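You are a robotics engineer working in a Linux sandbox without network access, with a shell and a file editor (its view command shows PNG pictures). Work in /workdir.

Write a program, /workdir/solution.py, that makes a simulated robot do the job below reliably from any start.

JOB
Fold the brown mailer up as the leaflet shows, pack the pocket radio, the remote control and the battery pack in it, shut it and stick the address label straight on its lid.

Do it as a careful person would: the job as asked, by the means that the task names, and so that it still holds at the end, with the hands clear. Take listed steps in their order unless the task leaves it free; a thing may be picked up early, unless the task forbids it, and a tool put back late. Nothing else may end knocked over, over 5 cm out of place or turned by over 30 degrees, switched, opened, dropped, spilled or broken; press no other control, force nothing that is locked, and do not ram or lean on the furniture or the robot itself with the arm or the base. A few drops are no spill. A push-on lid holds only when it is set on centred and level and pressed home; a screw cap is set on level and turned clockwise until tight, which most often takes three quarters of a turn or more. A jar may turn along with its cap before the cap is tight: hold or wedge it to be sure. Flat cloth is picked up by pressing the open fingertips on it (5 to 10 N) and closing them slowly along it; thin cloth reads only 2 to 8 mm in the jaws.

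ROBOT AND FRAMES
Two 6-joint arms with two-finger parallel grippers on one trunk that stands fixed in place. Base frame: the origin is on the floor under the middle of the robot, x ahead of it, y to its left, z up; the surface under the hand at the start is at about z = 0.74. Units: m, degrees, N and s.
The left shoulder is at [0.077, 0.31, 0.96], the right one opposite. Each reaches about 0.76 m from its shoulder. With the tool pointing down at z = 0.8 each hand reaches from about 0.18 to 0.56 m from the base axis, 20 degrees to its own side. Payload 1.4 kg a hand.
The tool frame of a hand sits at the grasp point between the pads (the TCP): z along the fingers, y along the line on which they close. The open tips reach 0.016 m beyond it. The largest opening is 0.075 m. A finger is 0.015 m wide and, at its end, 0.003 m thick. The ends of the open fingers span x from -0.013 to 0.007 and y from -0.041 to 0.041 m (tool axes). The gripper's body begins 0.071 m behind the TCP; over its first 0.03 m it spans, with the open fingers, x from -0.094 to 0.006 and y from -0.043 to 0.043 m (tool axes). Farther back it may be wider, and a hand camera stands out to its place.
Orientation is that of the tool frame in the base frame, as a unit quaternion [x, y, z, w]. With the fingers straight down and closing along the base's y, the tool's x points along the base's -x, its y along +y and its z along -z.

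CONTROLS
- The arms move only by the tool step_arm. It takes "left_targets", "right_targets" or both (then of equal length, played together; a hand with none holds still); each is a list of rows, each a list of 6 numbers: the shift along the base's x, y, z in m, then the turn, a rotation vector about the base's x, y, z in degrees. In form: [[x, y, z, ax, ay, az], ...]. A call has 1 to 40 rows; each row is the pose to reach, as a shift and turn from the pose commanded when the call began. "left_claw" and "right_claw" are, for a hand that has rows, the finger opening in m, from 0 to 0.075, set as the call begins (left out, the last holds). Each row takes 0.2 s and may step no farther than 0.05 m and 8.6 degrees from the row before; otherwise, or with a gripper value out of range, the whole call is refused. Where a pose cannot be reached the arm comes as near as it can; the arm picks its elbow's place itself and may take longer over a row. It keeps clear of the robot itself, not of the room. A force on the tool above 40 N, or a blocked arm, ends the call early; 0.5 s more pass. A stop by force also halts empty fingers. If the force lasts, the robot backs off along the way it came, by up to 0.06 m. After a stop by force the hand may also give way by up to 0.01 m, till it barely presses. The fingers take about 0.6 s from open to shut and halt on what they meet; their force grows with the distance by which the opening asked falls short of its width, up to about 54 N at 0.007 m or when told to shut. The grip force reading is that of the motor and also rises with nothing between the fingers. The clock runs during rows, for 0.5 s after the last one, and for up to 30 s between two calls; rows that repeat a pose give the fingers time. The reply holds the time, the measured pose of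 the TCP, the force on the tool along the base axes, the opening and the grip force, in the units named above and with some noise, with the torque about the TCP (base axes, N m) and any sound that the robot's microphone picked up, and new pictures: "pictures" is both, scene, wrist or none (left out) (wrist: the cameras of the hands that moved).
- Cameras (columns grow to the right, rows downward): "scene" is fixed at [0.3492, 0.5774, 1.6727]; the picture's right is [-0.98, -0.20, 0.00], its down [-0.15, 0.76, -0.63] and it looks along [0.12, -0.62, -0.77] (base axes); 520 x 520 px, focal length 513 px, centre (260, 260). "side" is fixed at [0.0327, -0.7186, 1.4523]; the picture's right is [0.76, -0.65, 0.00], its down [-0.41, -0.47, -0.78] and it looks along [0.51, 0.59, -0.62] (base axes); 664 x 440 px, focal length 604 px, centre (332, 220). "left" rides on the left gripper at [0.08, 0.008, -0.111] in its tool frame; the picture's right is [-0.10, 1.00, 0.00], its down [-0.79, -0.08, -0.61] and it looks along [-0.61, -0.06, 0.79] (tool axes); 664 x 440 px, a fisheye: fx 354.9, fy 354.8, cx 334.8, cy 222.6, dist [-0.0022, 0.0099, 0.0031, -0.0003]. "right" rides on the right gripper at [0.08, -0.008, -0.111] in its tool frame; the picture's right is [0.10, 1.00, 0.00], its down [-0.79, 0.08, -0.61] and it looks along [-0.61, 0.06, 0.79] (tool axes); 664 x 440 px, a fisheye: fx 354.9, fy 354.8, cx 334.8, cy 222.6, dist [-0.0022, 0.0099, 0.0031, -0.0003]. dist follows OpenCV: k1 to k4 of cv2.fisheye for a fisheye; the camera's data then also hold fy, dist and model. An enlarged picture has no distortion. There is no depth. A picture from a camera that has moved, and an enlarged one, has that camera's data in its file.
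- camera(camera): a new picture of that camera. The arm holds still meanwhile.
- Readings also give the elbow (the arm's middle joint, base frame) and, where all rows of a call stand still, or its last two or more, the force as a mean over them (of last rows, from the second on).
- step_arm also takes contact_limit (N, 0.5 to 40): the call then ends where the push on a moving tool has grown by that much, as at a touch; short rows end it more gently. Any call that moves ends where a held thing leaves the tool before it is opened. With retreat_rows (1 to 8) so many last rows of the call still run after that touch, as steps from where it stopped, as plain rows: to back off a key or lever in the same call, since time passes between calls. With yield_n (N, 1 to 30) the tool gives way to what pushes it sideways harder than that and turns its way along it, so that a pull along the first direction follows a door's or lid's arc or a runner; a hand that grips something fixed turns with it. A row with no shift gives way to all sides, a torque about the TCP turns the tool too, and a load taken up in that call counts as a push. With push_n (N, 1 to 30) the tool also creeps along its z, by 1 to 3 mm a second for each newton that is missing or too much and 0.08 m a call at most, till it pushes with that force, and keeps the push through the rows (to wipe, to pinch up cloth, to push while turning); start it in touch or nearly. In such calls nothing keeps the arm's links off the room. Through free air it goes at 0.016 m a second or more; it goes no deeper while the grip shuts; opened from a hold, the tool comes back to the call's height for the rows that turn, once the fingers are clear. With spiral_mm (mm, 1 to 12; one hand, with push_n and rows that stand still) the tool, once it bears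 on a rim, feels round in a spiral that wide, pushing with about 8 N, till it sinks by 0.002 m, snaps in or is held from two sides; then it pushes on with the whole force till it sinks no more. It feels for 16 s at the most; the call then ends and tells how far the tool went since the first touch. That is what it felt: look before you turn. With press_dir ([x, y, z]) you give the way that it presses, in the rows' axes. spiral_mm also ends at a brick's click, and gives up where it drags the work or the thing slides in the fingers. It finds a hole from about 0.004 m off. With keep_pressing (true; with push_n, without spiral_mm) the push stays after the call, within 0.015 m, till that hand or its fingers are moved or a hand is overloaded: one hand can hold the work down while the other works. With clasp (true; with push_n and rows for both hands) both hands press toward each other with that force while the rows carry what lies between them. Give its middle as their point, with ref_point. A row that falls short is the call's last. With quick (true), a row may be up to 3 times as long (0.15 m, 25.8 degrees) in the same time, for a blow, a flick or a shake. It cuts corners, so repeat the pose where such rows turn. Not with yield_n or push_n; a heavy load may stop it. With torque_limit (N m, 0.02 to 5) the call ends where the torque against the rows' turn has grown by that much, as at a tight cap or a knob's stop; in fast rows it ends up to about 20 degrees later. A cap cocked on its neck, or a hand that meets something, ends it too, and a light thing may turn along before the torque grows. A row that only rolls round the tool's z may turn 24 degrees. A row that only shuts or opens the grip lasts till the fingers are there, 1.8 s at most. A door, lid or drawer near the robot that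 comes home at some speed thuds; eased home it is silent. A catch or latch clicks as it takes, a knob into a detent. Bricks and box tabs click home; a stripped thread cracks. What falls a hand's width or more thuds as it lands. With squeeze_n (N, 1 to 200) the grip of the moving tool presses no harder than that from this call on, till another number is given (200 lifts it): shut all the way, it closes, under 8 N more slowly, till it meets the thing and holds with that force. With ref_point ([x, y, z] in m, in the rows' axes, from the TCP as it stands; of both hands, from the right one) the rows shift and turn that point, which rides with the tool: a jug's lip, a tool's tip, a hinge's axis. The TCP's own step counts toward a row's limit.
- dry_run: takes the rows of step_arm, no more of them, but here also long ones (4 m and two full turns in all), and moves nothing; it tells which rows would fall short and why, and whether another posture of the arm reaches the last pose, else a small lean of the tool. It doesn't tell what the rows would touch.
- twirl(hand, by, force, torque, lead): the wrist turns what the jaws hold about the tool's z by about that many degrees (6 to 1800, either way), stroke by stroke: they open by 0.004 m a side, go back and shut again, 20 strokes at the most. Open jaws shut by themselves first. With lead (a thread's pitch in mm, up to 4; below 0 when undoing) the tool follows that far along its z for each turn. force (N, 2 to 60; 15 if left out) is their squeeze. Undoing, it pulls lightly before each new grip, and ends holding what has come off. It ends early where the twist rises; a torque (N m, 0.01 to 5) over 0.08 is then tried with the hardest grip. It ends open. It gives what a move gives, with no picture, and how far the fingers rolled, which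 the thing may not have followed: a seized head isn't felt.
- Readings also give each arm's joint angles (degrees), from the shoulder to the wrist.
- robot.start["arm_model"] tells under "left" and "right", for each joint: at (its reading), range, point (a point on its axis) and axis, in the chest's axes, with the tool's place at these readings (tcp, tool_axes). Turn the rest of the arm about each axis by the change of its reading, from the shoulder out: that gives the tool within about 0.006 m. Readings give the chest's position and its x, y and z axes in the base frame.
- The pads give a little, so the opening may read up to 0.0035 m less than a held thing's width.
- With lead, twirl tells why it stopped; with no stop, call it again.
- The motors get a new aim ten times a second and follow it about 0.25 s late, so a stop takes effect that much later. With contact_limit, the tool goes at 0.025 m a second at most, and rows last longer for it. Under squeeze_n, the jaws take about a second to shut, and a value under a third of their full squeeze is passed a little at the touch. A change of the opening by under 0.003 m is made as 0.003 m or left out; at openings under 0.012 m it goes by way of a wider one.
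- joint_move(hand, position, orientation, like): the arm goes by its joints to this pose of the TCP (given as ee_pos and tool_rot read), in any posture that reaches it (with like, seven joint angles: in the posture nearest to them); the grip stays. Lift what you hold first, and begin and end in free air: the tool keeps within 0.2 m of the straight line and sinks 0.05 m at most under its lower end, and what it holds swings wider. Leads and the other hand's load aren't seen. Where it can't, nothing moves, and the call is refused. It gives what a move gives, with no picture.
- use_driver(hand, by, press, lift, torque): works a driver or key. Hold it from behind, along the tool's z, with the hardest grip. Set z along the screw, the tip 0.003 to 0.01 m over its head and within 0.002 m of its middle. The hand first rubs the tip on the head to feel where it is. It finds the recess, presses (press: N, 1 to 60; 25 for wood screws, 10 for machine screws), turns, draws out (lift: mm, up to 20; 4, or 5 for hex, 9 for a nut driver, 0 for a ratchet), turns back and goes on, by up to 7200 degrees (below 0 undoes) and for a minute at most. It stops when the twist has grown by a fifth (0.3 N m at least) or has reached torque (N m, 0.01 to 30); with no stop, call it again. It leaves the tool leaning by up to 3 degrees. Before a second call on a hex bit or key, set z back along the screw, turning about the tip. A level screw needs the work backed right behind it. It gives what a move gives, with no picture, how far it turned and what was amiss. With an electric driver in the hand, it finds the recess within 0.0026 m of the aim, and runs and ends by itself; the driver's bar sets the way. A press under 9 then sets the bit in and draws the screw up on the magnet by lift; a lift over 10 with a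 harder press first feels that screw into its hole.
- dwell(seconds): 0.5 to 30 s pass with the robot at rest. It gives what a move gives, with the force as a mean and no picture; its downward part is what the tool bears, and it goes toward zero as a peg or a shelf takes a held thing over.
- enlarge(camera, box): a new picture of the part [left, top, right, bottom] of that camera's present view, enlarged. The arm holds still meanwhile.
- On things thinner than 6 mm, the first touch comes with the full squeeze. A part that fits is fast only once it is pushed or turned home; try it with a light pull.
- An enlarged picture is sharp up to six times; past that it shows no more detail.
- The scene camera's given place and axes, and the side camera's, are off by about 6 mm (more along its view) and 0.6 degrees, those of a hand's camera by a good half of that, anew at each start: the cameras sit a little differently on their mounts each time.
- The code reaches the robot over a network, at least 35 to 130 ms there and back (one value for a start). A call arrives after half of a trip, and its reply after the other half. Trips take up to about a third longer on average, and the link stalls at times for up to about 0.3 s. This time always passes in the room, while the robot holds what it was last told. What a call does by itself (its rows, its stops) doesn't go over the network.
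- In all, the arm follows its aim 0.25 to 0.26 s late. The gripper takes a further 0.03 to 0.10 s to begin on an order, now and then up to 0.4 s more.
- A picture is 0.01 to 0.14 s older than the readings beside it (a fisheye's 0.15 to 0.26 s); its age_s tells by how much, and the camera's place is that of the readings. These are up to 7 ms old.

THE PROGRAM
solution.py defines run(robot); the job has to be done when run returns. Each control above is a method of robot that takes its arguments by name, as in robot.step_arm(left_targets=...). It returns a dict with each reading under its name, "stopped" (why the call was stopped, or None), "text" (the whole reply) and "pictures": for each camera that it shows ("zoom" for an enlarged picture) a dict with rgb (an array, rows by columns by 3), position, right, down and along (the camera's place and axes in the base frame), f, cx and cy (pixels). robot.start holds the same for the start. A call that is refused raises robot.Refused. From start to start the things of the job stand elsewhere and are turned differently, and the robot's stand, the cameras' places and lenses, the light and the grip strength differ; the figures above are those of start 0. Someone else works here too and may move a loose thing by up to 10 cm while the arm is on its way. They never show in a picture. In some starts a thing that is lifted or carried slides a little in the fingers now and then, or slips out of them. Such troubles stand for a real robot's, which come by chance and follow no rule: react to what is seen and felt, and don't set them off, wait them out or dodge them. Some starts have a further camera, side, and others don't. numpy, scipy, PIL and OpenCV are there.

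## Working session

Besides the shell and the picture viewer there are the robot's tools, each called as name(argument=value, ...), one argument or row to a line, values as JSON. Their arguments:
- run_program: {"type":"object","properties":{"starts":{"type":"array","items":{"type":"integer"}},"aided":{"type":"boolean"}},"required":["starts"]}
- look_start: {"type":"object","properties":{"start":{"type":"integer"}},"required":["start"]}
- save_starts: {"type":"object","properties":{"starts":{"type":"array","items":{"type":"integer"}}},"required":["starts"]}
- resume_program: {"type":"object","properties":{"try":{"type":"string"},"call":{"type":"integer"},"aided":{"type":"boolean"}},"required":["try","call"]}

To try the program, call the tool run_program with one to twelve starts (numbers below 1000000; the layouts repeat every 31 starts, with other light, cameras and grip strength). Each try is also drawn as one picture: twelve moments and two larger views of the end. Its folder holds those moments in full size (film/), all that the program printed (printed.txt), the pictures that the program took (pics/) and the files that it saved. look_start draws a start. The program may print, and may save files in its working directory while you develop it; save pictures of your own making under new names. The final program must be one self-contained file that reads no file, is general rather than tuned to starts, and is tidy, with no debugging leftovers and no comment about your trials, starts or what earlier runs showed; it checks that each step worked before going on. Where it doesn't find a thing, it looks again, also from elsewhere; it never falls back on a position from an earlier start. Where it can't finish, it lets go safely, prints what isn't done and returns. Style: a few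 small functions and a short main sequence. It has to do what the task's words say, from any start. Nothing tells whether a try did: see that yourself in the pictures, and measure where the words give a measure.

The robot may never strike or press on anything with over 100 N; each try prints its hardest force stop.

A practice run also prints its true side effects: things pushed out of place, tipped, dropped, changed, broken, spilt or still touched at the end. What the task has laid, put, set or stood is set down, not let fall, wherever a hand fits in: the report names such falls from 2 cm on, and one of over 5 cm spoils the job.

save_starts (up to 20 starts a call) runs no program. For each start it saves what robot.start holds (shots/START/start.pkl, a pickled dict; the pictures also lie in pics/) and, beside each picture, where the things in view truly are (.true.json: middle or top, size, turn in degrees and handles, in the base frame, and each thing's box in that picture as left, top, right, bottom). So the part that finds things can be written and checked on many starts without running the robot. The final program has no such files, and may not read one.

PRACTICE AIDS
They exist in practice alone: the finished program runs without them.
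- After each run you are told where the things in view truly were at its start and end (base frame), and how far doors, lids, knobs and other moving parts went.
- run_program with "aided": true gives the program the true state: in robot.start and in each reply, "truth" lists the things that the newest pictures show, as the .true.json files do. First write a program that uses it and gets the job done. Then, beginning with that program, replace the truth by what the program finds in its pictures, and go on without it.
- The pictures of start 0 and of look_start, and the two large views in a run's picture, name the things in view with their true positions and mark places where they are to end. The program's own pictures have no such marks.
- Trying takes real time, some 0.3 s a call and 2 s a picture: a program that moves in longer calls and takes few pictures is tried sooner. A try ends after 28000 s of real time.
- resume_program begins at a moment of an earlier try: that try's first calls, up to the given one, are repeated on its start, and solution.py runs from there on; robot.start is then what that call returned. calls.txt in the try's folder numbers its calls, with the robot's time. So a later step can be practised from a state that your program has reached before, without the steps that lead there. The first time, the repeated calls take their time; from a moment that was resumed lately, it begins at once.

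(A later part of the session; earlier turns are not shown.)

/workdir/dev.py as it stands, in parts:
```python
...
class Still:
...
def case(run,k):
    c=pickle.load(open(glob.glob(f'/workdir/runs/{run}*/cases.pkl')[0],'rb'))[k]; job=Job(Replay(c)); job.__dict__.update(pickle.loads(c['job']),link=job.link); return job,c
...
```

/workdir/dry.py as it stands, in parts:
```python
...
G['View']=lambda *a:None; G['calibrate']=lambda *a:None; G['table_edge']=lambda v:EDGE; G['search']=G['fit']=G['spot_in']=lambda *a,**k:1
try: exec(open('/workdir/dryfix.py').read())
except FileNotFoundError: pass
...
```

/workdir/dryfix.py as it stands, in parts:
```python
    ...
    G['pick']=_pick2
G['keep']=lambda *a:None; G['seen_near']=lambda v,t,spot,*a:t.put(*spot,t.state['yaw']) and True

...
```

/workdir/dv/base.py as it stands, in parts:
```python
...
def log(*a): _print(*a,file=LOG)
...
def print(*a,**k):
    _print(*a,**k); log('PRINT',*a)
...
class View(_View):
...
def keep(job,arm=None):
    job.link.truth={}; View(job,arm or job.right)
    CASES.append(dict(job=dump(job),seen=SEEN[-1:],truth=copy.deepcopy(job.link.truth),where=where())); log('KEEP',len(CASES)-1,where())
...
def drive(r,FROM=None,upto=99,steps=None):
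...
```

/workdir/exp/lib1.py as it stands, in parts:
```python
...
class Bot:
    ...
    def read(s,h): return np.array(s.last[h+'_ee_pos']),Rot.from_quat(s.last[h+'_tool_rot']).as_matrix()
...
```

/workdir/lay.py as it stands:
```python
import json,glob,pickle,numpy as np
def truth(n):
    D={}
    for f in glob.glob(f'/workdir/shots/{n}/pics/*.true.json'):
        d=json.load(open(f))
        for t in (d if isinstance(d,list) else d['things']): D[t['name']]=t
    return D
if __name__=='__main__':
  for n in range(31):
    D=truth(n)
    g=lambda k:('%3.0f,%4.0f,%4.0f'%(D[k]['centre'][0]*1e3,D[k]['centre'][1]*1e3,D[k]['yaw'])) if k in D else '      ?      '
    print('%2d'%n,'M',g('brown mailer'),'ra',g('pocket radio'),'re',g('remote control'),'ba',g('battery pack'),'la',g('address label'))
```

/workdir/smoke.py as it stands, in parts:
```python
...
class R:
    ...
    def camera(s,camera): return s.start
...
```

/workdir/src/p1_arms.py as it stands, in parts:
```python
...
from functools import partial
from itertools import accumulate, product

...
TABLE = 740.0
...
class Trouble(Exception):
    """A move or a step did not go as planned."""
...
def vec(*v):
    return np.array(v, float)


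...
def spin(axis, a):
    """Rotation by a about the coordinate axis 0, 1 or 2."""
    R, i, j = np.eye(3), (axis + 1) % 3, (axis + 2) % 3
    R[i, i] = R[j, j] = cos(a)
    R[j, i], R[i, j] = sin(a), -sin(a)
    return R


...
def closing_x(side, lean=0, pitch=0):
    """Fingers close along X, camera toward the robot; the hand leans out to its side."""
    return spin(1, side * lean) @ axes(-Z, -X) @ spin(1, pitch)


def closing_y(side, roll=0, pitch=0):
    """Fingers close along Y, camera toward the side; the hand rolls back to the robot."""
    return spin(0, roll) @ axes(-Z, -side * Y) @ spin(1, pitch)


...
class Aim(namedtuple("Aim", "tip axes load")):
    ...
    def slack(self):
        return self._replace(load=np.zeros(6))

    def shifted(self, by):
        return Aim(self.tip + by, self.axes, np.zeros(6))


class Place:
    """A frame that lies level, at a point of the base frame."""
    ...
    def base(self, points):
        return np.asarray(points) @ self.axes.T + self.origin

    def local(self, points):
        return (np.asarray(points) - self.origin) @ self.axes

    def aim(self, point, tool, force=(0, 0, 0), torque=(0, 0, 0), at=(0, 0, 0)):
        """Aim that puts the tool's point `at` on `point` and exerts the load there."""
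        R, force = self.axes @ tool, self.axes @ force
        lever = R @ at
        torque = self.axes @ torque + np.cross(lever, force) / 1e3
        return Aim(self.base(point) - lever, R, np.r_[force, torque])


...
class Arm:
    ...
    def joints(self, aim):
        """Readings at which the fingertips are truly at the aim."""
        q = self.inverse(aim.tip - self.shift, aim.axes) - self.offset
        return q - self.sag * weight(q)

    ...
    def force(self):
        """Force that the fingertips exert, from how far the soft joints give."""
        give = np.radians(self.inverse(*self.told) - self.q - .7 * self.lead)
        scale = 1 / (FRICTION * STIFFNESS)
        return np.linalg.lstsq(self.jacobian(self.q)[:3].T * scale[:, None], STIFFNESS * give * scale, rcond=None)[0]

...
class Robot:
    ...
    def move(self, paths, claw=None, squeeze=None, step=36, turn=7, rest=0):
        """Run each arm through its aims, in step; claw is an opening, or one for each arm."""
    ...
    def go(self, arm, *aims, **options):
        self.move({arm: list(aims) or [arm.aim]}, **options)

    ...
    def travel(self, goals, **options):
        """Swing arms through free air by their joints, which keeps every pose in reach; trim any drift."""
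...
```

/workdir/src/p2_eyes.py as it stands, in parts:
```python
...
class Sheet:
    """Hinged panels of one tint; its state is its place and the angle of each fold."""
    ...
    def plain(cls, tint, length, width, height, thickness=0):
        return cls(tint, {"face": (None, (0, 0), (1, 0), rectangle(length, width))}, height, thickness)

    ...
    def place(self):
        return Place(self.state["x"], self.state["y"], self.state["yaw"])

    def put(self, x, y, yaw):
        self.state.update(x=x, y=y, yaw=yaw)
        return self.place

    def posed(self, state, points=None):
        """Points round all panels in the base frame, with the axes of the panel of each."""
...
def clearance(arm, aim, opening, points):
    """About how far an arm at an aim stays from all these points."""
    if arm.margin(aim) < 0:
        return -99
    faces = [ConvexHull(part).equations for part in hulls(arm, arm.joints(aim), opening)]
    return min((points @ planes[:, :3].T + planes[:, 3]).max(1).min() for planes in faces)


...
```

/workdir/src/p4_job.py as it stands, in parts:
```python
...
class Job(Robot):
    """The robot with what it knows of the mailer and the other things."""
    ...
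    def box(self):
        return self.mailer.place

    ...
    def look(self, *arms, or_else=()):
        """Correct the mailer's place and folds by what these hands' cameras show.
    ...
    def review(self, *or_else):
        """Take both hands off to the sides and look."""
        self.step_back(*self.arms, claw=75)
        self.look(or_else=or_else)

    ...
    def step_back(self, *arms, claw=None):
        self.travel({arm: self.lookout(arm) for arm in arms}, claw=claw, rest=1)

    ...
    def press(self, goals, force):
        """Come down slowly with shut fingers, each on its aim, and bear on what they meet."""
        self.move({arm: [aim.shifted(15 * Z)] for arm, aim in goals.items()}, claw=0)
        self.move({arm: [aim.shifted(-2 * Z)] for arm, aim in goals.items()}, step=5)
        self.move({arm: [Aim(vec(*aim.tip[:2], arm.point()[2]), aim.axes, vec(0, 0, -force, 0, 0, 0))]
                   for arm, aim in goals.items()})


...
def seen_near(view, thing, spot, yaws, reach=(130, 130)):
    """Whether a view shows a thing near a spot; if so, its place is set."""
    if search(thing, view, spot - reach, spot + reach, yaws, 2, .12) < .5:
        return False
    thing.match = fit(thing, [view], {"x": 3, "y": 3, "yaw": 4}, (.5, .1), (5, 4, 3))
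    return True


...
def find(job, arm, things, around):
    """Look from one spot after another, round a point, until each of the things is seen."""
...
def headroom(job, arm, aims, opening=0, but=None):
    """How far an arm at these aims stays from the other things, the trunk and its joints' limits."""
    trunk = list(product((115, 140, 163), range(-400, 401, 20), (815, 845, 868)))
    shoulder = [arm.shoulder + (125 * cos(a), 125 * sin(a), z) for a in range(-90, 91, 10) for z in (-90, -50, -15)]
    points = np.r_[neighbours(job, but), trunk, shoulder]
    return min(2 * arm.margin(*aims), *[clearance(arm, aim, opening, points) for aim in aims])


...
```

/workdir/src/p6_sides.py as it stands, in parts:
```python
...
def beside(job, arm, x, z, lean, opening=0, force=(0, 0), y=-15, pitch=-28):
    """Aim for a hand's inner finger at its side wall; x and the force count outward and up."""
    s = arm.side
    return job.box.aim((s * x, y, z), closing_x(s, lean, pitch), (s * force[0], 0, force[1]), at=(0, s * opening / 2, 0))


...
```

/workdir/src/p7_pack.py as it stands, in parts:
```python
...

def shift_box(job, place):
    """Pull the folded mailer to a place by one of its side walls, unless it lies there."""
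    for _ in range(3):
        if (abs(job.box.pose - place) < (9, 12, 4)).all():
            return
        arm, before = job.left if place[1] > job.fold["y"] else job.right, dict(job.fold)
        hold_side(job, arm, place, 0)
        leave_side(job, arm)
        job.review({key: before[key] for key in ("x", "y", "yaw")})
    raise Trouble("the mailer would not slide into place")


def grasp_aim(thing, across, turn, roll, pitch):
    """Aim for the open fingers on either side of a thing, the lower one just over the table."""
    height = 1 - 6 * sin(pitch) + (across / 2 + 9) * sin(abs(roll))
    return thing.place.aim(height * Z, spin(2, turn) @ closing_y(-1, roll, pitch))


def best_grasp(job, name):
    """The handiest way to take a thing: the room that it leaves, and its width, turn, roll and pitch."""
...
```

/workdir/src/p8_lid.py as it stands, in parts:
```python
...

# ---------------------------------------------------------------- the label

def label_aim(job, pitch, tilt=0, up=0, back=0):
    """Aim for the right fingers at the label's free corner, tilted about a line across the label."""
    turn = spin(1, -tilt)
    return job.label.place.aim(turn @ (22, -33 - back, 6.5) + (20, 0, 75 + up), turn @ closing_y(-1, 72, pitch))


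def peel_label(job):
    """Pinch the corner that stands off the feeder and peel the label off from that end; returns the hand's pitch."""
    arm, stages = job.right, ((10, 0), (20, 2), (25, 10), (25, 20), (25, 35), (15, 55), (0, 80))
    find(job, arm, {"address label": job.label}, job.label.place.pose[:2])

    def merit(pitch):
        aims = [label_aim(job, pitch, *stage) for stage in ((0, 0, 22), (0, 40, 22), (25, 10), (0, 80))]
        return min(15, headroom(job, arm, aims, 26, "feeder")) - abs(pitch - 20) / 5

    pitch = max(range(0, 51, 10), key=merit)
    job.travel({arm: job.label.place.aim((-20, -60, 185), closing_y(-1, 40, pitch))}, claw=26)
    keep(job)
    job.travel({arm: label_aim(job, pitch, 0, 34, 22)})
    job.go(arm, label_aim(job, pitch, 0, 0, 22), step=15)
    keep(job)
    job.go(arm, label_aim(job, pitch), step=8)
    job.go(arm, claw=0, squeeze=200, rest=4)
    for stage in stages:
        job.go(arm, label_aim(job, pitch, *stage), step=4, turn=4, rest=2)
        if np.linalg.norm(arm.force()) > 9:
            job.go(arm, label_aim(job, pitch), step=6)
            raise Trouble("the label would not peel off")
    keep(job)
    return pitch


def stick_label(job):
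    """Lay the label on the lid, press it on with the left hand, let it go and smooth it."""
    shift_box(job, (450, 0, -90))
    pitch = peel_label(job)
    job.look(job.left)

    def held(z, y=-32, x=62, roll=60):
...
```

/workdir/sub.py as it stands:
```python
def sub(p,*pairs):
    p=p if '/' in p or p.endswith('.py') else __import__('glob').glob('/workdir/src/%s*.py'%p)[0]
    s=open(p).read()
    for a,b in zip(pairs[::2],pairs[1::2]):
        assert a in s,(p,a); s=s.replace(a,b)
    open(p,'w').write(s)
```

```bash
cd /workdir && python3 - <<'E'
from dev import *
c=case('123',5); T=c['truth']
print([ (k) for k in T])
print(T['brown mailer']); print(T['brown mailer lid'])
print(truth(14)['address label'])
E
cut -c1-250 runs/106_start14/printed.txt | head; sed -n '152,175p' exp/s4.py | cut -c1-260; cat src/p2_eyes.py | sed -n '95,294p'
```

```text
press [ 60. -32.  79.] [-0. -0. -1.] 0.0 click, click {'addre': '[19. -1. 75.] y-87.0 t3 [0.807, 0.823]'}
open [ 61. -31.  81.] [-0. -0. -0.] 0.0081 click, click {'addre': '[19. -1. 74.] y-87.0 t3 [0.807, 0.821]'}
-40 [ 62. -42.  81.] [-2.  2. -2.] 0.0081 click, click {'addre': '[19. -1. 71.] y-87.0 t3 [0.807, 0.816]'}
-48 [ 63. -50.  78.] [-1.  1. -2.] 0.0081 click, click {'addre': '[19. -1. 69.] y-87.0 t3 [0.807, 0.811]'}
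-56 [ 63. -59.  76.] [-1.  1. -1.] 0.0081 click, click {'addre': '[19. -1. 69.] y-87.0 t3 [0.807, 0.811]'}
-64 [ 63. -68.  75.] [-1.  0.  0.] 0.0081 click, click {'addre': '[19. -1. 69.] y-87.0 t3 [0.807, 0.811]'}
{'name': 'address label', 'centre': [0.402, -0.027, 0.809], 'size': [0.1, 0.091, 0.0], 'yaw': -87.0, 'tilt': 3, 'foot_top_z': [0.807, 0.811]}
{'name': 'address label', 'centre': [0.402, -0.027, 0.809], 'size': [0.1, 0.091, 0.0], 'yaw': -87.0, 'tilt': 3, 'foot_top_z': [0.807, 0.811]}
{'name': 'address label', 'centre': [0.402, -0.027, 0.809], 'size': [0.1, 0.091, 0.0], 'yaw': -87.0, 'tilt': 3, 'foot_top_z': [0.807, 0.811]}
{'name': 'address label', 'centre': [0.402, -0.027, 0.809], 'size': [0.1, 0.091, 0.0], 'yaw': -87.0, 'tilt': 3, 'foot_top_z': [0.807, 0.811]}
def put_label(b,roll=60,pitch=20,X=62):
    W=b.W; P=lambda z,r=roll,Y=-32:W((X,Y,70+z),**HL(r,pitch))
    b.ang=dict(TRAY,lid=90,flap=88,wingL=88,wingR=88)
    b.go(right=[P(90)],step=.02,hold=4); lab(b,'over',b.P(20,0,130)); b.r.camera(camera='right')
    for z in (60,45,30,18,8,4):
        b.go(right=[P(z)],step=.004,hold=2); lab(b,z,b.P(20,0,80))
    b.r.camera(camera='right')
    """About how far an arm at an aim stays from all these points."""
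    if arm.margin(aim) < 0:
        return -99
    faces = [ConvexHull(part).equations for part in hulls(arm, arm.joints(aim), opening)]
    return min((points @ planes[:, :3].T + planes[:, 3]).max(1).min() for planes in faces)


# ---------------------------------------------------------------- pictures

CHROMA = {"brown": (.145, .23), "red": (.85, .03), "blue": (-.42, -.47)}    # log R/G, log G/B, against the table


def sample(image, pixels):
    x, y = (pixels - .5).astype(np.float32).reshape(len(pixels), -1, 2).transpose(2, 0, 1)
    return cv2.remap(image, x, y, cv2.INTER_LINEAR).reshape(pixels.shape[:-1])


def disc(radius):
    return cv2.getStructuringElement(cv2.MORPH_ELLIPSE, (2 * int(radius) + 1,) * 2)


class View:
    """A picture from a hand's camera, and where that camera truly was."""

    def __init__(self, robot, arm, picture=None):
        self.lens = picture or robot.link.camera(camera=arm.name)["pictures"][arm.name]
        self.arm, self.q = arm, arm.q
        (tip, R), other = arm.read, robot.other(arm)
        self.mount = (R.T @ (np.array(self.lens["position"]) * 1e3 - tip),
                      R.T @ np.array([self.lens[key] for key in ("right", "down", "along")]).T)
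        logs = np.log(cv2.GaussianBlur(self.lens["rgb"].astype(np.float32), (0, 0), .9) + 8)
        self.light, self.chroma = logs.mean(-1), logs[..., :2] - logs[..., 1:]
        grey = (abs(self.chroma - (.03, .06)) < (.1, .11)).all(-1) & (self.light > 4.4)
        self.chroma -= np.median(self.chroma[grey], 0) if grey.any() else 0
        self.in_way = (arm, arm.q, arm.opening, 3), (other, other.q, other.opening, None)
        self.locate()
        self.hide_arms()

    def hide_arms(self):
        """Mark the pixels that the robot's own parts may cover."""
        self.clear = np.pad(np.ones_like(self.light)[1:-1, 1:-1], 1)
        for arm, q, opening, count in self.in_way:
            for part in hulls(arm, q, opening)[:count]:
                points = np.linspace(part[:, None], part[None], 7).reshape(-1, 3)
                points = points[(points - self.position) @ self.axes[:, 2] > 0]
                if len(points):
                    cv2.fillConvexPoly(self.clear, cv2.convexHull(self.project(points).astype(np.int32)), 0)
        self.clear = cv2.erode(self.clear, disc(6))

    def locate(self):
        tip, R = self.arm.pose(self.q)
        self.position = tip + R @ (self.mount[0] + self.arm.mounting[:3])
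        self.axes, self.nudge = R @ rot(self.arm.mounting[3:]) @ self.mount[1], np.zeros(6)

    def project(self, points):
        seen = (points - self.position - self.nudge[:3]) @ (self.axes @ rot(self.nudge[3:]))
        radius = np.linalg.norm(seen[..., :2], axis=-1, keepdims=True) + 1e-9
        angle = np.minimum(np.arctan2(radius, seen[..., 2:]), 1.7)
        angle *= np.polyval([*self.lens["dist"][::-1], 1], angle ** 2)
        return seen[..., :2] * angle / radius * (self.lens["f"], self.lens["fy"]) + (self.lens["cx"], self.lens["cy"])

    def tint(self, name):
        """How much each pixel looks like that colour, from 0 to 1."""
        if name == "keys":
            ground = cv2.morphologyEx(self.light, cv2.MORPH_CLOSE, disc(9))
            return np.clip((ground - self.light) / .4 - .1, 0, 1) * (ground > 3.7) * (1 - cv2.dilate(self.tint("red"), disc(3)))
        if name == "white":
            light = cv2.morphologyEx(self.light, cv2.MORPH_CLOSE, disc(5))
            return np.clip((np.exp(light) - 50) / 130, 0, 1) * (1 - self.tint("brown"))
        a, b = vec(*CHROMA[name]) / np.sum(np.square(CHROMA[name]))
        along, across = self.chroma @ np.float32([a, b]), self.chroma @ np.float32([-b, a])
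        return np.clip(np.minimum(along, 3.5 - 1.5 * along) - np.maximum(0, 3 * abs(across) - .75), 0, 1)

    def borders(self, sheet, state):
        """Pixels round a sheet's panels, the directions across their borders, and which ones show."""
        points, R = sheet.posed(state)
        pixels = self.project(points)
        out = (self.project(points + np.einsum("nij,nj->ni", R, sheet.along)) - pixels) @ [[0, 1], [-1, 0]]
        size = np.linalg.norm(out, axis=1)
        return pixels, out / (size[:, None] + 1e-9), (size > .25) & (sample(self.clear, pixels) > .5)

    def contrast(self, sheet, state, name):
        """How clearly the brightness steps along the border of one panel."""
        pixels, out, shown = (part[sheet.owner == list(sheet.panels).index(name)] for part in self.borders(sheet, state))
        profile = sample(self.light, pixels[:, None] + np.arange(-4, 5)[:, None] * out[:, None])
        return np.where(shown, np.minimum(abs(profile[:, 3:] - profile[:, :-3]).max(1), .3), .1).mean()

    def outline(self, sheet, state):
        """Which of a sheet's points lie on its outline here, on which face, and which way is out."""
        (points, R), (pixels, out, shown) = sheet.posed(state), self.borders(sheet, state)
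        mask = sheet.draw(pixels, self.light.shape).astype(np.float32)
        covered = sample(mask, pixels[:, None] + vec(-7, -3, 3, 7)[:, None] * out[:, None]) > .5
        ahead, behind = covered[:, 2:].any(1), covered[:, :2].any(1)
        picks = (ahead != behind) & shown
        out[ahead] *= -1
        face = np.sign(((self.project(points + R[..., 2]) - pixels) * out).sum(1))
        return picks, sheet.points + np.outer(face * sheet.thickness / 2, Z), out

    def edges(self, sheet, state, tint, reach):
        """Look across a sheet's outline for where its tint ends."""
        picks, local, out = self.outline(sheet, state)
        pixels = self.project(sheet.posed(state, local)[0])
        steps = np.arange(-reach - 3, reach + 3.1, .5)
        across = pixels[:, None] + steps[:, None] * out[:, None]
        profile = sample(tint, across)
        drop = (profile[:, :-12] - profile[:, 12:] + profile[:, 4:-8] - profile[:, 8:-4]) / 2
        drop *= sample(self.clear, across[:, 6:-6])
        best = np.argmax(drop * (1 - .3 * abs(steps[6:-6]) / (reach + 3)), 1)
        found = picks & (drop.max(1) > .25)
        return found, local, out[found], (pixels + steps[6:-6][best, None] * out)[found], picks.sum()


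def misfit(view, sheet, state, edges):
    found, local, out, pixels, _ = edges
    return ((view.project(sheet.posed(state, local)[0][found]) - pixels) * out).sum(1)


def solve(residual, values, mean, spread, scale):
    """One round of robust least squares with normal priors; returns the values and their doubt."""
    errors = residual(values)
    slopes = np.array([residual(values + 1e-3 * d) - errors for d in np.diag(spread)]).T * 1e3
    step = np.zeros(len(values))
    for _ in range(5):
        weighted = slopes.T * .25 / (1 + ((errors + slopes @ step) / scale) ** 2)
        covariance = np.linalg.inv(weighted @ slopes + np.eye(len(values)))
        step = covariance @ ((mean - values) / spread - weighted @ errors)
    return values + step * spread, np.sqrt(np.diag(covariance)) * spread


def coverage(sheet, views):
    """A measure of how much of its tint, and how little else, a sheet covers in a given state."""
    gains = [((view.tint(sheet.tint) - .55) * view.clear)[::2, ::2] for view in views]

    def cover(state):
        points = sheet.posed(state)[0]
        return sum((gain * sheet.draw(view.project(points) / 2, gain.shape)).sum() for view, gain in zip(views, gains))

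    return cover


def climb(sheet, cover, spread):
    """Move each uncertain value in turn to where the sheet covers best."""
    state = dict(sheet.state)
    for size, name in product((.5, .5, .25, .25, .12, .12), spread):
        if size * spread[name] > 1:
            trials = [{**state, name: state[name] + k * size * spread[name]} for k in range(-4, 5)]
            state = max(trials, key=lambda s: cover(s) - 12 * ((s[name] - sheet.state[name]) / spread[name]) ** 2)
    return state


def fit(sheet, views, spread, loose=(1.5, .35), reaches=(12, 8, 5, 3)):
    """Set a sheet's state by its outline in the views; returns the share of the outline that fits."""
    tints, n = [view.tint(sheet.tint) for view in views], len(spread)
    sizes = np.r_[list(spread.values()), np.tile(np.repeat(loose, 3), len(views))]
    mean = np.r_[[sheet.state[name] for name in spread], np.zeros(6 * len(views))]
    start = climb(sheet, coverage(sheet, views), spread)
    values = np.r_[[start[name] for name in spread], mean[n:]]

    def apply(values):
        sheet.state.update(zip(spread, map(float, values)))
        for view, nudge in zip(views, values[n:].reshape(-1, 6)):
            view.nudge = nudge

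    def residual(values):
        apply(values)
        return np.concatenate([misfit(view, sheet, sheet.state, view.found) for view in views])

    for reach in reaches:
        apply(values)
        for view, tint in zip(views, tints):
            view.found = view.edges(sheet, sheet.state, tint, reach)
        values, doubts = solve(residual, values, mean, sizes, max(1, reach / 4))
    sheet.doubt.update(zip(spread, doubts))
    return (abs(residual(values)) < 2).sum() / max(20, sum(view.found[-1] for view in views))


def search(sheet, view, low, high, yaws, cell, hidden):
    """Put a flat sheet where it best matches a map of its level; returns the correlation there.

    What the view doesn't show is taken to have the tint `hidden`.
    """
    xs, ys = (np.arange(a, b, cell) for a, b in zip(low, high))
    pixels = view.project(np.stack(np.meshgrid(xs, ys, [TABLE + sheet.height]), -1)[:, :, 0])
    plan = sample(view.clear * (view.tint(sheet.tint) - hidden), pixels)
    size = np.linalg.norm(sheet.points, axis=1).max()
    rim = max(9, size / 6) / cell
    half = int(size / cell + rim) + 2
    scores = []
    for yaw in yaws:
        pixels = sheet.posed(dict.fromkeys(sheet.state, 0) | {"yaw": yaw})[0][:, :2] / cell + half + .5
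        mask = cv2.resize(sheet.draw(3 * pixels, (6 * half + 3,) * 2).astype(np.float32), None, None, 1 / 3, 1 / 3, cv2.INTER_AREA)
        window = cv2.dilate(np.ceil(mask), disc(rim))
        pattern = mask - window * mask.sum() / window.sum()
        match, mean, power = (cv2.filter2D(image, -1, kernel, borderType=cv2.BORDER_CONSTANT) for image, kernel in (
            (plan, pattern / np.sqrt((pattern ** 2).sum() * window.sum())), (plan, window / window.sum()),
            (plan ** 2, window / window.sum())))
        scores.append((*cv2.minMaxLoc(match / np.sqrt(power - mean ** 2 + hidden ** 2))[1::2], yaw))
    score, (i, j), yaw = max(scores)
    sheet.put(xs[i], ys[j], yaw)
    return scoreTraceback (most recent call last):
  File "<stdin>", line 2, in <module>
TypeError: tuple indices must be integers or slices, not str
```

```bash
cd /workdir && cat > /tmp/t1.py <<'E'
from dev import *
job=Job(Still(14)); job.items={}; job.label.put(900,-900,-90)
R=job.right
for yaw in (-90,-75):
 for bx in (400,415,430,450):
  job.mailer.put(bx,0,yaw)
  o=[]
  for pitch in (0,10,20,30,40,50):
    held=lambda z,y=-32,x=62,roll=60: job.box.aim((x,y,z),closing_y(-1,roll,pitch))
    o.append('%4d %3d|'%(headroom(job,R,[held(170),held(79)],8),headroom(job,R,[held(79,-64)],8)))
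  print(yaw,bx,*o)
print()
for N in range(31):
    job=Job(Still(N)); job.items={}; D=truth(N)['address label']; job.label.put(D['centre'][0]*1e3,D['centre'][1]*1e3,D['yaw'])
    print(N,job.label.place.pose,[int(min(40,headroom(job,job.right,[label_aim(job,p,*s) for s in ((0,0,22),(0,40,22),(25,10),(25,35),(0,80))],26,'feeder'))) for p in range(-10,61,10)])
E
python3 /tmp/t1.py
```

```text
-90 400  -99 -99|    0 -99|   -9 -30|  -16 -99|  -99 -99|  -99 -99|
-90 415  -99 -99|    0  -2|   -8 -19|    0 -99|    6 -99|    5 -99|
-90 430  -99 -99|    1   1|    5  -9|    8 -18|   13 -99|   13 -99|
-90 450    4 -99|   16   0|   18  -5|   27   3|   23   8|   22   7|
-75 400    3 -13|    3 -19|   12 -14|   31  -1|   41  23|   53  39|
-75 415   12  -2|   16  -6|   29  -1|   41  15|   48  36|   59  48|
-75 430   18   2|   27  -1|   41  13|   47  29|   54  43|   65  55|
-75 450   37  11|   43  21|   51  30|   55  43|   61  51|   64  63|

0 [ 534. -466.  -98.] [10, 34, 40, 40, 40, 26, 18, -198]
1 [ 389. -352.  -75.] [-99, -11, 8, 14, 29, 3, -99, -99]
2 [ 504. -500.  -99.] [8, 38, 40, 40, 35, 23, -99, -198]
3 [ 487. -308.  -94.] [-99, -99, -99, 11, 40, 37, 21, 14]
4 [ 397. -510.  -84.] [22, 40, 32, 30, -99, -99, -198, -198]
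5 [ 522. -347. -117.] [-99, -99, -99, -99, -99, -99, 15, 34]
6 [ 479. -516.  -94.] [13, 40, 40, 39, 27, 24, -198, -198]
7 [ 442. -450.  -83.] [2, 40, 40, 30, 27, -99, -198, -198]
8 [ 462. -326.  -75.] [-99, 17, 40, 37, 27, 24, -99, -99]
9 [ 469. -514.  -72.] [40, 39, 31, 7, -198, -198, -198, -198]
10 [ 522. -373. -107.] [-99, -99, -99, 9, 26, 40, 33, 16]
11 [ 532. -379.  -61.] [40, 40, 36, 29, -198, -198, -198, -198]
12 [ 444. -490.  -90.] [4, 40, 40, 32, 27, -99, -198, -198]
13 [ 548. -413. -102.] [5, 14, 27, 40, 40, 40, 23, 13]
14 [ 449. -428.  -71.] [23, 40, 33, 29, -99, -198, -198, -198]
15 [ 479. -481.  -86.] [15, 40, 40, 33, 27, -99, -198, -198]
16 [ 406. -369.  -66.] [-7, 26, 31, 30, 6, -99, -99, -198]
17 [ 551. -448.  -58.] [40, 40, 31, -198, -198, -198, -198, -198]
18 [ 411. -520.  -94.] [3, 40, 40, 30, 27, -99, -198, -198]
19 [ 385. -313.  -82.] [-107, -99, -33, -1, 0, 10, 8, -99]
20 [ 592. -301. -103.] [17, 13, 14, 21, 31, 40, 40, 30]
21 [ 429. -439.  -69.] [31, 37, 31, 31, -99, -198, -198, -198]
22 [ 442. -397.  -57.] [40, 33, 31, 3, -99, -198, -198, -198]
23 [ 428. -467.  -94.] [-99, 23, 37, 35, 27, 25, -99, -198]
24 [ 383. -373.  -63.] [-2, 21, 26, 34, -99, -99, -99, -198]
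25 [ 505. -324. -126.] [-99, -99, -99, -99, -99, -99, -99, -99]
26 [ 422. -282. -114.] [-99, -108, -138, -130, -102, -99, -99, -21]
27 [ 393. -326.  -84.] [-99, -99, -26, 6, 7, 13, 10, -99]
28 [ 458. -490.  -64.] [40, 33, 31, -198, -198, -198, -198, -198]
29 [ 434. -381.  -72.] [-99, 40, 35, 29, 29, -99, -99, -198]
30 [ 435. -468.  -90.] [-99, 36, 40, 33, 27, 12, -99, -198]
```

```bash
cd /workdir && cat > /tmp/t1.py <<'E'
from dev import *
def la(job, pitch, roll, tilt=0, up=0, back=0):
    turn = spin(1, -tilt)
    return job.label.place.aim(turn @ (22, -33 - back, 6.5) + (20, 0, 75 + up), turn @ closing_y(-1, roll, pitch))
for N in (1,3,5,19,25,26,27,17,22):
    job=Job(Still(N)); job.items={}; D=truth(N)['address label']; job.label.put(D['centre'][0]*1e3,D['centre'][1]*1e3,D['yaw'])
    for roll in (72,62,54):
      print(N,job.label.place.pose,roll,[max(-9,int(min(40,headroom(job,job.right,[la(job,p,roll,*s) for s in ((0,0,22),(0,30,22),(25,10),(25,35),(0,80))],26,'feeder')))) for p in range(-40,71,10)])
    if N in (25,26):
      for p in (-30,0,30,60): print('   ',p,[job.right.joints(la(job,p,72,*s)).round().astype(int).tolist() for s in ((0,0,22),(25,35),(0,80))])
E
python3 /tmp/t1.py
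```

```text
1 [ 389. -352.  -75.] 72 [-9, -9, -9, -9, -9, 8, 14, 29, 3, -9, -9, -9]
1 [ 389. -352.  -75.] 62 [-9, -9, -9, -9, -3, 13, 19, 30, 18, -9, -9, -9]
1 [ 389. -352.  -75.] 54 [-9, -9, -9, -9, 14, 18, 23, 39, 23, -9, -9, -9]
3 [ 487. -308.  -94.] 72 [-9, -9, -9, -9, -9, -9, 11, 40, 37, 21, 14, -9]
3 [ 487. -308.  -94.] 62 [-9, -9, -9, -9, -3, 14, 40, 40, 40, 32, 23, -9]
3 [ 487. -308.  -94.] 54 [27, 19, 9, 10, 21, 40, 40, 40, 40, 40, 31, -9]
5 [ 522. -347. -117.] 72 [-9, -9, 4, -9, -9, -9, -9, -9, -9, 15, 34, 18]
5 [ 522. -347. -117.] 62 [-9, -9, 8, 21, 8, 7, 15, 24, 40, 40, 40, 20]
5 [ 522. -347. -117.] 54 [-9, -9, 3, 20, 32, 28, 33, 40, 40, 40, 40, 22]
19 [ 385. -313.  -82.] 72 [-9, -9, -9, -9, -9, -9, -1, 0, 10, 8, -9, -9]
19 [ 385. -313.  -82.] 62 [-9, -9, -9, -9, -9, -9, 0, 11, 20, 23, -9, -9]
19 [ 385. -313.  -82.] 54 [-9, -9, -9, -9, -9, 4, 3, 15, 24, 27, -9, -9]
25 [ 505. -324. -126.] 72 [-9, -9, -9, -9, -9, -9, -9, -9, -9, -9, -9, -9]
25 [ 505. -324. -126.] 62 [-9, -9, -9, -9, 4, -9, -9, -9, -9, 2, 10, 18]
25 [ 505. -324. -126.] 54 [-9, -9, -9, -9, -9, 6, -4, -1, 11, 18, 34, 38]
    -30 [[24, 36, 129, 18, 164, 174], [22, 51, 103, 85, 177, -152], [20, 20, 128, 22, 164, 161]]
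    0 [[11, 42, 163, -90, 134, 108], [12, 19, 156, -58, 143, 87], [7, 9, 161, -57, 130, 106]]
    30 [[-16, 54, 163, -112, 80, 96], [-10, 10, 159, -52, 94, 77], [-18, 18, 164, -77, 78, 96]]
    60 [[-32, 56, 147, -97, 34, 92], [-26, 17, 142, -29, 51, 64], [-32, 32, 148, -74, 34, 92]]
26 [ 422. -282. -114.] 72 [-9, -9, -9, -9, -9, -9, -9, -9, -9, -9, -9, 4]
26 [ 422. -282. -114.] 62 [-9, -9, -9, -9, -9, -9, -9, -9, -9, -9, 0, 5]
26 [ 422. -282. -114.] 54 [-9, -9, -9, -9, -9, -9, -9, -9, -9, -9, 12, 15]
    -30 [[37, 28, 151, 9, 164, 179], [35, 41, 129, 73, 176, -148], [32, 3, 151, 15, 164, 159]]
    0 [[15, 75, 180, -142, 127, 104], [19, 12, 177, -75, 138, 83], [9, -8, 181, -63, 122, 102]]
    30 [[-27, 73, 174, -139, 57, 89], [-15, -5, 175, -53, 78, 69], [-27, 12, 178, -82, 57, 89]]
    60 [[-39, 52, 156, -86, 16, 74], [-31, 7, 152, -16, 39, 47], [-38, 24, 157, -60, 17, 76]]
27 [ 393. -326.  -84.] 72 [-9, -9, -9, -9, -9, -9, 6, 7, 13, 10, -9, -9]
27 [ 393. -326.  -84.] 62 [-9, -9, -9, -9, -9, -7, 7, 13, 22, 24, -9, -9]
27 [ 393. -326.  -84.] 54 [-9, -9, -9, -9, -9, 9, 11, 17, 27, 28, -9, -9]
17 [ 551. -448.  -58.] 72 [-9, 3, 35, 40, 40, 31, -9, -9, -9, -9, -9, -9]
17 [ 551. -448.  -58.] 62 [-9, 28, 40, 40, 40, 40, -9, -9, -9, -9, -9, -9]
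17 [ 551. -448.  -58.] 54 [15, 40, 40, 40, 40, 15, -9, -9, -9, -9, -9, -9]
22 [ 442. -397.  -57.] 72 [-9, -9, -9, 40, 33, 31, 5, -9, -9, -9, -9, -9]
22 [ 442. -397.  -57.] 62 [-9, -9, 31, 40, 40, 40, 19, -9, -9, -9, -9, -9]
22 [ 442. -397.  -57.] 54 [-9, 8, 40, 40, 40, 40, 22, -9, -9, -9, -9, -9]
```

```bash
cd /workdir && cat > /tmp/t1.py <<'E'
from dev import *
def la(job, s,pitch, roll, tilt=0, up=0, back=0):
    turn = spin(1, -s*tilt)
    return job.label.place.aim(turn @ (22*s, -33 - back, 6.5) + (20*s, 0, 75 + up), turn @ closing_y(-s, roll, pitch))
for N in (1,3,5,10,19,20,25,26,27):
    job=Job(Still(N)); job.items={}; D=truth(N)['address label']; job.label.put(D['centre'][0]*1e3,D['centre'][1]*1e3,D['yaw'])
    for roll in (72,62):
      print(N,job.label.place.pose,roll,[max(-9,int(min(40,headroom(job,job.left,[la(job,-1,p,roll,*s) for s in ((0,0,22),(0,30,22),(25,10),(25,35),(0,80))],26,'feeder')))) for p in range(-20,71,10)])
E
python3 /tmp/t1.py; ls runs/104_start14/pics | head -30
```

```text
1 [ 389. -352.  -75.] 72 [-9, -9, -9, -9, -9, -9, -9, -9, -4, 0]
1 [ 389. -352.  -75.] 62 [-9, -9, -9, -9, -9, -9, -9, -9, -9, 0]
3 [ 487. -308.  -94.] 72 [-9, -9, -9, 8, 18, 24, 27, 29, 29, 28]
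3 [ 487. -308.  -94.] 62 [-9, -9, -9, -9, 1, 8, 13, 15, 15, 13]
5 [ 522. -347. -117.] 72 [-9, 12, 35, 39, 40, 34, -9, -9, -9, -9]
5 [ 522. -347. -117.] 62 [-9, -9, -9, -9, -9, -9, -9, -9, -9, -9]
10 [ 522. -373. -107.] 72 [-9, -9, -9, -9, -9, -9, -9, -9, -9, -9]
10 [ 522. -373. -107.] 62 [-9, -9, -9, -9, -9, -9, -9, -9, -9, -9]
19 [ 385. -313.  -82.] 72 [-9, -9, -9, -9, -9, -9, -9, -9, 1, 8]
19 [ 385. -313.  -82.] 62 [-9, -9, -9, -9, -9, -9, -9, -9, 2, 3]
20 [ 592. -301. -103.] 72 [-9, -9, -9, 23, 34, 30, -9, -9, -9, -9]
20 [ 592. -301. -103.] 62 [-9, -9, -9, -9, -9, -9, -9, -9, -9, -9]
25 [ 505. -324. -126.] 72 [36, 40, 40, 40, 40, 40, 14, -9, -9, -9]
25 [ 505. -324. -126.] 62 [27, 34, 39, 40, 40, 24, -9, -9, -9, -9]
26 [ 422. -282. -114.] 72 [-9, 7, 14, 24, 33, 38, 40, 40, 40, 38]
26 [ 422. -282. -114.] 62 [-9, -9, 12, 20, 26, 30, 32, 32, 31, 28]
27 [ 393. -326.  -84.] 72 [-9, -9, -9, -9, -9, -9, -9, -2, 5, 15]
27 [ 393. -326.  -84.] 62 [-9, -9, -9, -9, -9, -9, -9, -9, 3, 4]
529_zoom.json
529_zoom.png
531_zoom.json
531_zoom.png
533_zoom.json
533_zoom.png
535_zoom.json
535_zoom.png
537_zoom.json
537_zoom.png
539_zoom.json
539_zoom.png
541_zoom.json
541_zoom.png
544_zoom.json
544_zoom.png
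545_right.json
545_right.png
547_zoom.json
547_zoom.png
548_right.json
548_right.png
550_zoom.json
550_zoom.png
552_zoom.json
552_zoom.png
554_zoom.json
554_zoom.png
556_zoom.json
556_zoom.png
```

```bash
cd /workdir && python3 - <<'E'
from sub import sub
p='src/p8_lid.py'; s=open(p).read()
a=s.index("# ---------------------------------------------------------------- the label")
s=s[:a]+'''# ---------------------------------------------------------------- the label

PEEL = (10, 0), (20, 2), (25, 10), (25, 20), (25, 35), (15, 55), (0, 80)      # tilt and lift
LABEL_SPOT = vec(20, 0, 70.5)


def corner_aim(job, arm, pitch, tilt=0, up=0, back=0):
    """Aim for the fingers at the label's free corner, tilted about a line across the label."""
    turn = spin(1, -arm.side * tilt)
    return job.label.place.aim(turn @ (22 * arm.side, -33 - back, 6) + (20 * arm.side, 0, 75 + up),
                               turn @ closing_y(-arm.side, 68, pitch))


def laying_aim(place, arm, pitch, up=0, back=0):
    """Aim that lays a label, held by its corner, on a place."""
    return place.aim((42 * arm.side, -32 - back, 8.5 + up), closing_y(-arm.side, 60, pitch))


def label_place(job):
    return Place(*job.box.base(LABEL_SPOT)[:2], job.fold["yaw"], TABLE + LABEL_SPOT[2])


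def plan_label(job):
    """The hand and its pitch that peel the label most easily, and where the mailer should lie for them."""
    def peeling_room(arm, pitch):
        aims = [corner_aim(job, arm, pitch, *stage) for stage in ((0, 0, 22), (0, 34, 22), *PEEL[2::2])]
        return min(25, headroom(job, arm, aims, 26, "feeder")) - abs(pitch - 20) / 5 + 3 * arm.side

    def laying_room(pose):
        place = Place(*pose, TABLE + LABEL_SPOT[2])
        aims = [laying_aim(place, arm, pitch, *shift) for shift in ((0, 32), (0, 0), (90, 0))]
        return min(25, headroom(job, arm, aims, 8)) - np.abs(pose - vec(425, 0, -90)).sum() / 10

    arm, pitch = max(product(job.arms, range(-10, 51, 10)), key=lambda choice: peeling_room(*choice))
    return arm, pitch, max(product((430, 455), (-30, 0, 30, 60), -90 + arm.side * vec(10, 20, 30)), key=laying_room)


def peel_label(job, arm, pitch):
    """Pinch the corner that stands off the feeder and peel the label off from that end."""
    aim = partial(corner_aim, job, arm, pitch)
    job.travel({arm: job.label.place.aim((-20 * arm.side, -60, 185), closing_y(-arm.side, 40, pitch))}, claw=26, rest=1)
    keep(job, arm)
    job.travel({arm: aim(0, 34, 22)})
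    job.go(arm, aim(0, 0, 22), step=15)
    keep(job, arm)
    job.go(arm, aim(), step=8)
    job.go(arm, claw=0, squeeze=200, rest=4)
    for stage in PEEL:
        job.go(arm, aim(*stage), step=4, turn=4, rest=2)
        if np.linalg.norm(arm.force()) > 9:
            job.go(arm, aim(), step=6)
            raise Trouble("the label would not peel off")
    keep(job, arm)


def label_on_lid(job, arm):
    """How far the label lies from its spot on the lid (x, y and yaw in the base frame), as a hand sees it."""
    label, spot = Sheet.plain("white", 100, 91, LABEL_SPOT[2]), label_place(job).pose
    keep(job, arm)
    view = View(job, arm)
    if not seen_near(view, label, spot[:2], spot[2] + np.arange(-20, 21, 4)) or label.match < .5:
        raise Trouble("the label is not on the lid")
    log('LABEL', label.match, label.place.pose - spot, job.link.truth.get('address label'), job.link.truth.get('brown mailer'))
    return label.place.pose - spot


def lay_label(job, arm, pitch):
    """Lower the label on the lid, and again with a correction until it lies straight; returns the hand's aims."""
    other = job.other(arm)
    job.look(other)
    pose = label_place(job).pose
    for _ in range(4):
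        aim = partial(laying_aim, Place(*pose, TABLE + LABEL_SPOT[2]), arm, pitch)
        job.travel({arm: aim(80)}, rest=4)
        job.go(arm, aim(), step=5, rest=2)
        error = label_on_lid(job, other)
        if (abs(error) < (2.5, 2.5, 1.5)).all():
            break
        pose = pose - error
        job.go(arm, aim(80), step=10)
    return aim


def stick_label(job):
    """Lay the label on the lid, pin it with the other hand, let it go and wipe it on."""
    find(job, job.right, {"address label": job.label}, job.label.place.pose[:2])
    arm, pitch, place = plan_label(job)
    other = job.other(arm)

    def wipe(x, y, push=0):
        return label_place(job).aim((x, y, -1), closing_y(other.side, -5, -30), (0, 0, -push))

    job.review()
    shift_box(job, place)
    peel_label(job, arm, pitch)
    held = lay_label(job, arm, pitch)
    job.travel({other: wipe(10 * arm.side, 15).shifted(50 * Z)}, claw=0)
    job.press({other: wipe(10 * arm.side, 15)}, 10)
    job.go(arm, claw=8, rest=5)
    job.go(arm, held(0, 32), step=4)
    job.go(arm, held(40, 32), held(80, 0))
    job.step_back(arm)
    job.go(other, *[wipe(x, y, 7) for y, ends in zip((37, 19, 0, -19, -37), cycle(((42, -42), (-42, 42)))) for x in ends], step=12)
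    job.go(other, other.aim.slack(), other.aim.shifted(40 * Z), step=12)
    job.review()
    label_on_lid(job, other)
'''
open(p,'w').write(s)
sub('p1','from itertools import accumulate, product','from itertools import accumulate, cycle, product')
p='src/p7_pack.py'; s=open(p).read()
a=s.index("def shift_box"); b=s.index("def grasp_aim")
s=s[:a]+'''def shift_box(job, place):
    """Clamp the folded mailer between the two hands and slide it to a place, unless it lies there."""
    def aims(*stages):
        return {arm: [beside(job, arm, x, z, 25, force=(-clamp, 0), y=-8, pitch=-40) for x, z, clamp in stages] for arm in job.arms}

    for _ in range(4):
        if (abs(job.box.pose - place) < (9, 12, 4)).all():
            return
        before = {key: job.fold[key] for key in ("x", "y", "yaw")}
        job.travel({arm: path[0] for arm, path in aims((140, 100, 0)).items()}, claw=0)
        job.move(aims((115, 36, 0), (102, 36, 0), (102, 36, 7)), step=15)
        job.mailer.put(*place)
        job.move(aims((102, 36, 7)), step=12, turn=3, rest=1)
        job.move(aims((102, 36, 0), (115, 36, 0), (140, 100, 0)), step=15)
        job.review(before)
    raise Trouble("the mailer would not slide into place")


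'''+s[b:]
open(p,'w').write(s)
sub('dryfix.py',"G['keep']=lambda *a:None;","G['keep']=G['log']=lambda *a:None; G['label_on_lid']=lambda *a:np.zeros(3);")
E
./dr -later -label -shift 2>&1 | cut -c1-200
```

```text
calls 61 rows 763
calls 61 rows 754
shift_box:17<shut:145 rhand:right wing n31 20:1 17:1
stick_label:259 LR n29 22:10 28:10
stick_label:260 LR n29 26:17 22:18
shift_box:14<shut:145 lhand:body n26 2:31 4:31
shift_box:15<shut:145 lhand:body n27 2:20 4:20 | rhand:feeder n1 26:6
peel_label:202<stick_label:253 rhand:body n1 18:23 | rarm:body n1 18:28 | lhand:right top n1 26:5 | LR n1 26:3 | lhand:right inner n1 26:0
peel_label:204<stick_label:253 rhand:body n1 18:28 | lhand:right outer n1 26:1 | LR n1 26:13 | lhand:right top n1 26:1
peel_label:199<stick_label:253 l margin n1 26:1 | LR n1 26:1
peel_label:201<stick_label:253 l margin n1 26:4 | LR n1 26:1
peel_label:205<stick_label:253 lhand:right top n1 26:1 | LR n1 26:13
peel_label:207<stick_label:253 lhand:right inner n1 26:1 | LR n1 26:1 | lhand:right outer n1 26:7
lay_label:232<stick_label:254 LR n1 26:1 | rhand:feeder n2 19:2 27:10
stick_label TROUBLE the left arm can't reach [ 459 n1 5:0 | TROUBLE the left arm can't reach [ 445 n1 25:0
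```

```bash
cd /workdir && python3 - <<'E'
from sub import sub
sub('p7','y=-8, pitch=-40','y=2, pitch=-38')
sub('p8','''((0, 0, 22), (0, 34, 22), *PEEL[2::2])]''','''((0, 0, 22), (0, 70, 22), *PEEL[2::2])]''',
'''        return min(25, headroom(job, arm, aims, 8)) - np.abs(pose - vec(425, 0, -90)).sum() / 10
''','''        card = job.mailer.posed(job.fold | dict(zip(("x", "y", "yaw"), pose)))[0]
        room = min(headroom(job, arm, aims, 8), clearance(arm, corner_aim(job, arm, pitch, 0, 0, 22), 26, card))
        return min(25, room) - np.abs(pose - vec(425, 0, -90)).sum() / 10
''','(-30, 0, 30, 60)','range(-30, 91, 30)',
'''    job.travel({arm: job.label.place.aim((-20 * arm.side, -60, 185), closing_y(-arm.side, 40, pitch))}, claw=26, rest=1)
    keep(job, arm)
    job.travel({arm: aim(0, 34, 22)})
    job.go(arm, aim(0, 0, 22), step=15)
    keep(job, arm)
''','''    other = job.other(arm)
    job.travel({other: Place(270, -500 * other.side, -90).aim(270 * Z, closing_x(1))})
    job.travel({arm: aim(0, 70, 22)}, claw=26, rest=1)
    keep(job, arm)
    job.go(arm, aim(0, 0, 22), step=15)
''',
'''    job.look(other)
    pose = label_place(job).pose
''','''    job.travel({arm: laying_aim(label_place(job), arm, pitch, 100, 20)})
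    job.step_back(other)
    job.look(other)
    pose = label_place(job).pose
''',
'''    job.travel({other: wipe(10 * arm.side, 15).shifted(50 * Z)}, claw=0)
    job.press({other: wipe(10 * arm.side, 15)}, 10)
''','''    job.travel({other: wipe(-35 * arm.side, 20).shifted(50 * Z)}, claw=0)
    job.press({other: wipe(-35 * arm.side, 20)}, 8)
    job.go(other, wipe(-5 * arm.side, 20, 8), step=8)
''','closing_y(other.side, -5, -30)','closing_y(other.side, -5, -38)')
E
./dr -later -label -shift 2>&1 | cut -c1-200
```

```text
calls 64 rows 784
calls 64 rows 776
shift_box:17<shut:145 rhand:right wing n31 2:0 4:0
peel_label:202<stick_label:257 l margin n28 0:1 2:1 | r margin n3 26:1 5:1
stick_label:264 LR n31 0:32 2:32
shift_box:15<shut:145 lhand:body n26 2:30 4:30 | rhand:feeder n1 26:2
peel_label:205<stick_label:257 rhand:body n1 18:23 | rarm:body n1 18:28
peel_label:206<stick_label:257 rhand:body n1 18:28
stick_label:265 LR n6 22:39 28:39
peel_label:203<stick_label:257 lfing:lid n1 26:4
lay_label:230<stick_label:258 rhand:feeder n1 19:2
```

```bash
cd /workdir && python3 - <<'E'
from sub import sub
sub('p8','Place(270, -500 * other.side, -90).aim(270 * Z, closing_x(1))','Place(300, -500 * other.side, -90).aim(220 * Z, closing_x(1))','(15, 55), (0, 80)','(15, 55), (0, 100)','arm, pitch, 100, 20)','arm, pitch, 120, 20)')
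E
./dr -later -label 2>&1 | cut -c1-200
cat > dv/w.py <<'E'
def attempt(job,step,_a=attempt):
    return step(job)
def watch(job):
    job.link.truth={}; last=job.link.last; job.link.camera(camera='side'); job.link.last=last; T=job.link.truth; m=T.get('brown mailer'); l=T.get('address label')
    if m and l: B=Place(m['centre'][0]*1e3,m['centre'][1]*1e3,m['yaw']); log('    W',B.pose,B.local(np.array(l['centre'])*1e3),l['yaw']-m['yaw'],l.get('tilt'),l.get('foot_top_z'))
WATCH={'stick_label'}
def run(r): drive(r,FROM='123',steps=[stick_label])
E
./b w
```

```text
calls 64 rows 788
calls 64 rows 780
stick_label:264 LR n31 0:32 2:32
peel_label:205<stick_label:257 rhand:body n1 18:23 | rarm:body n1 18:28
peel_label:206<stick_label:257 rhand:body n1 18:28
stick_label:265 LR n6 22:39 28:39
peel_label:203<stick_label:257 lfing:lid n1 26:4
1934 solution.py
```

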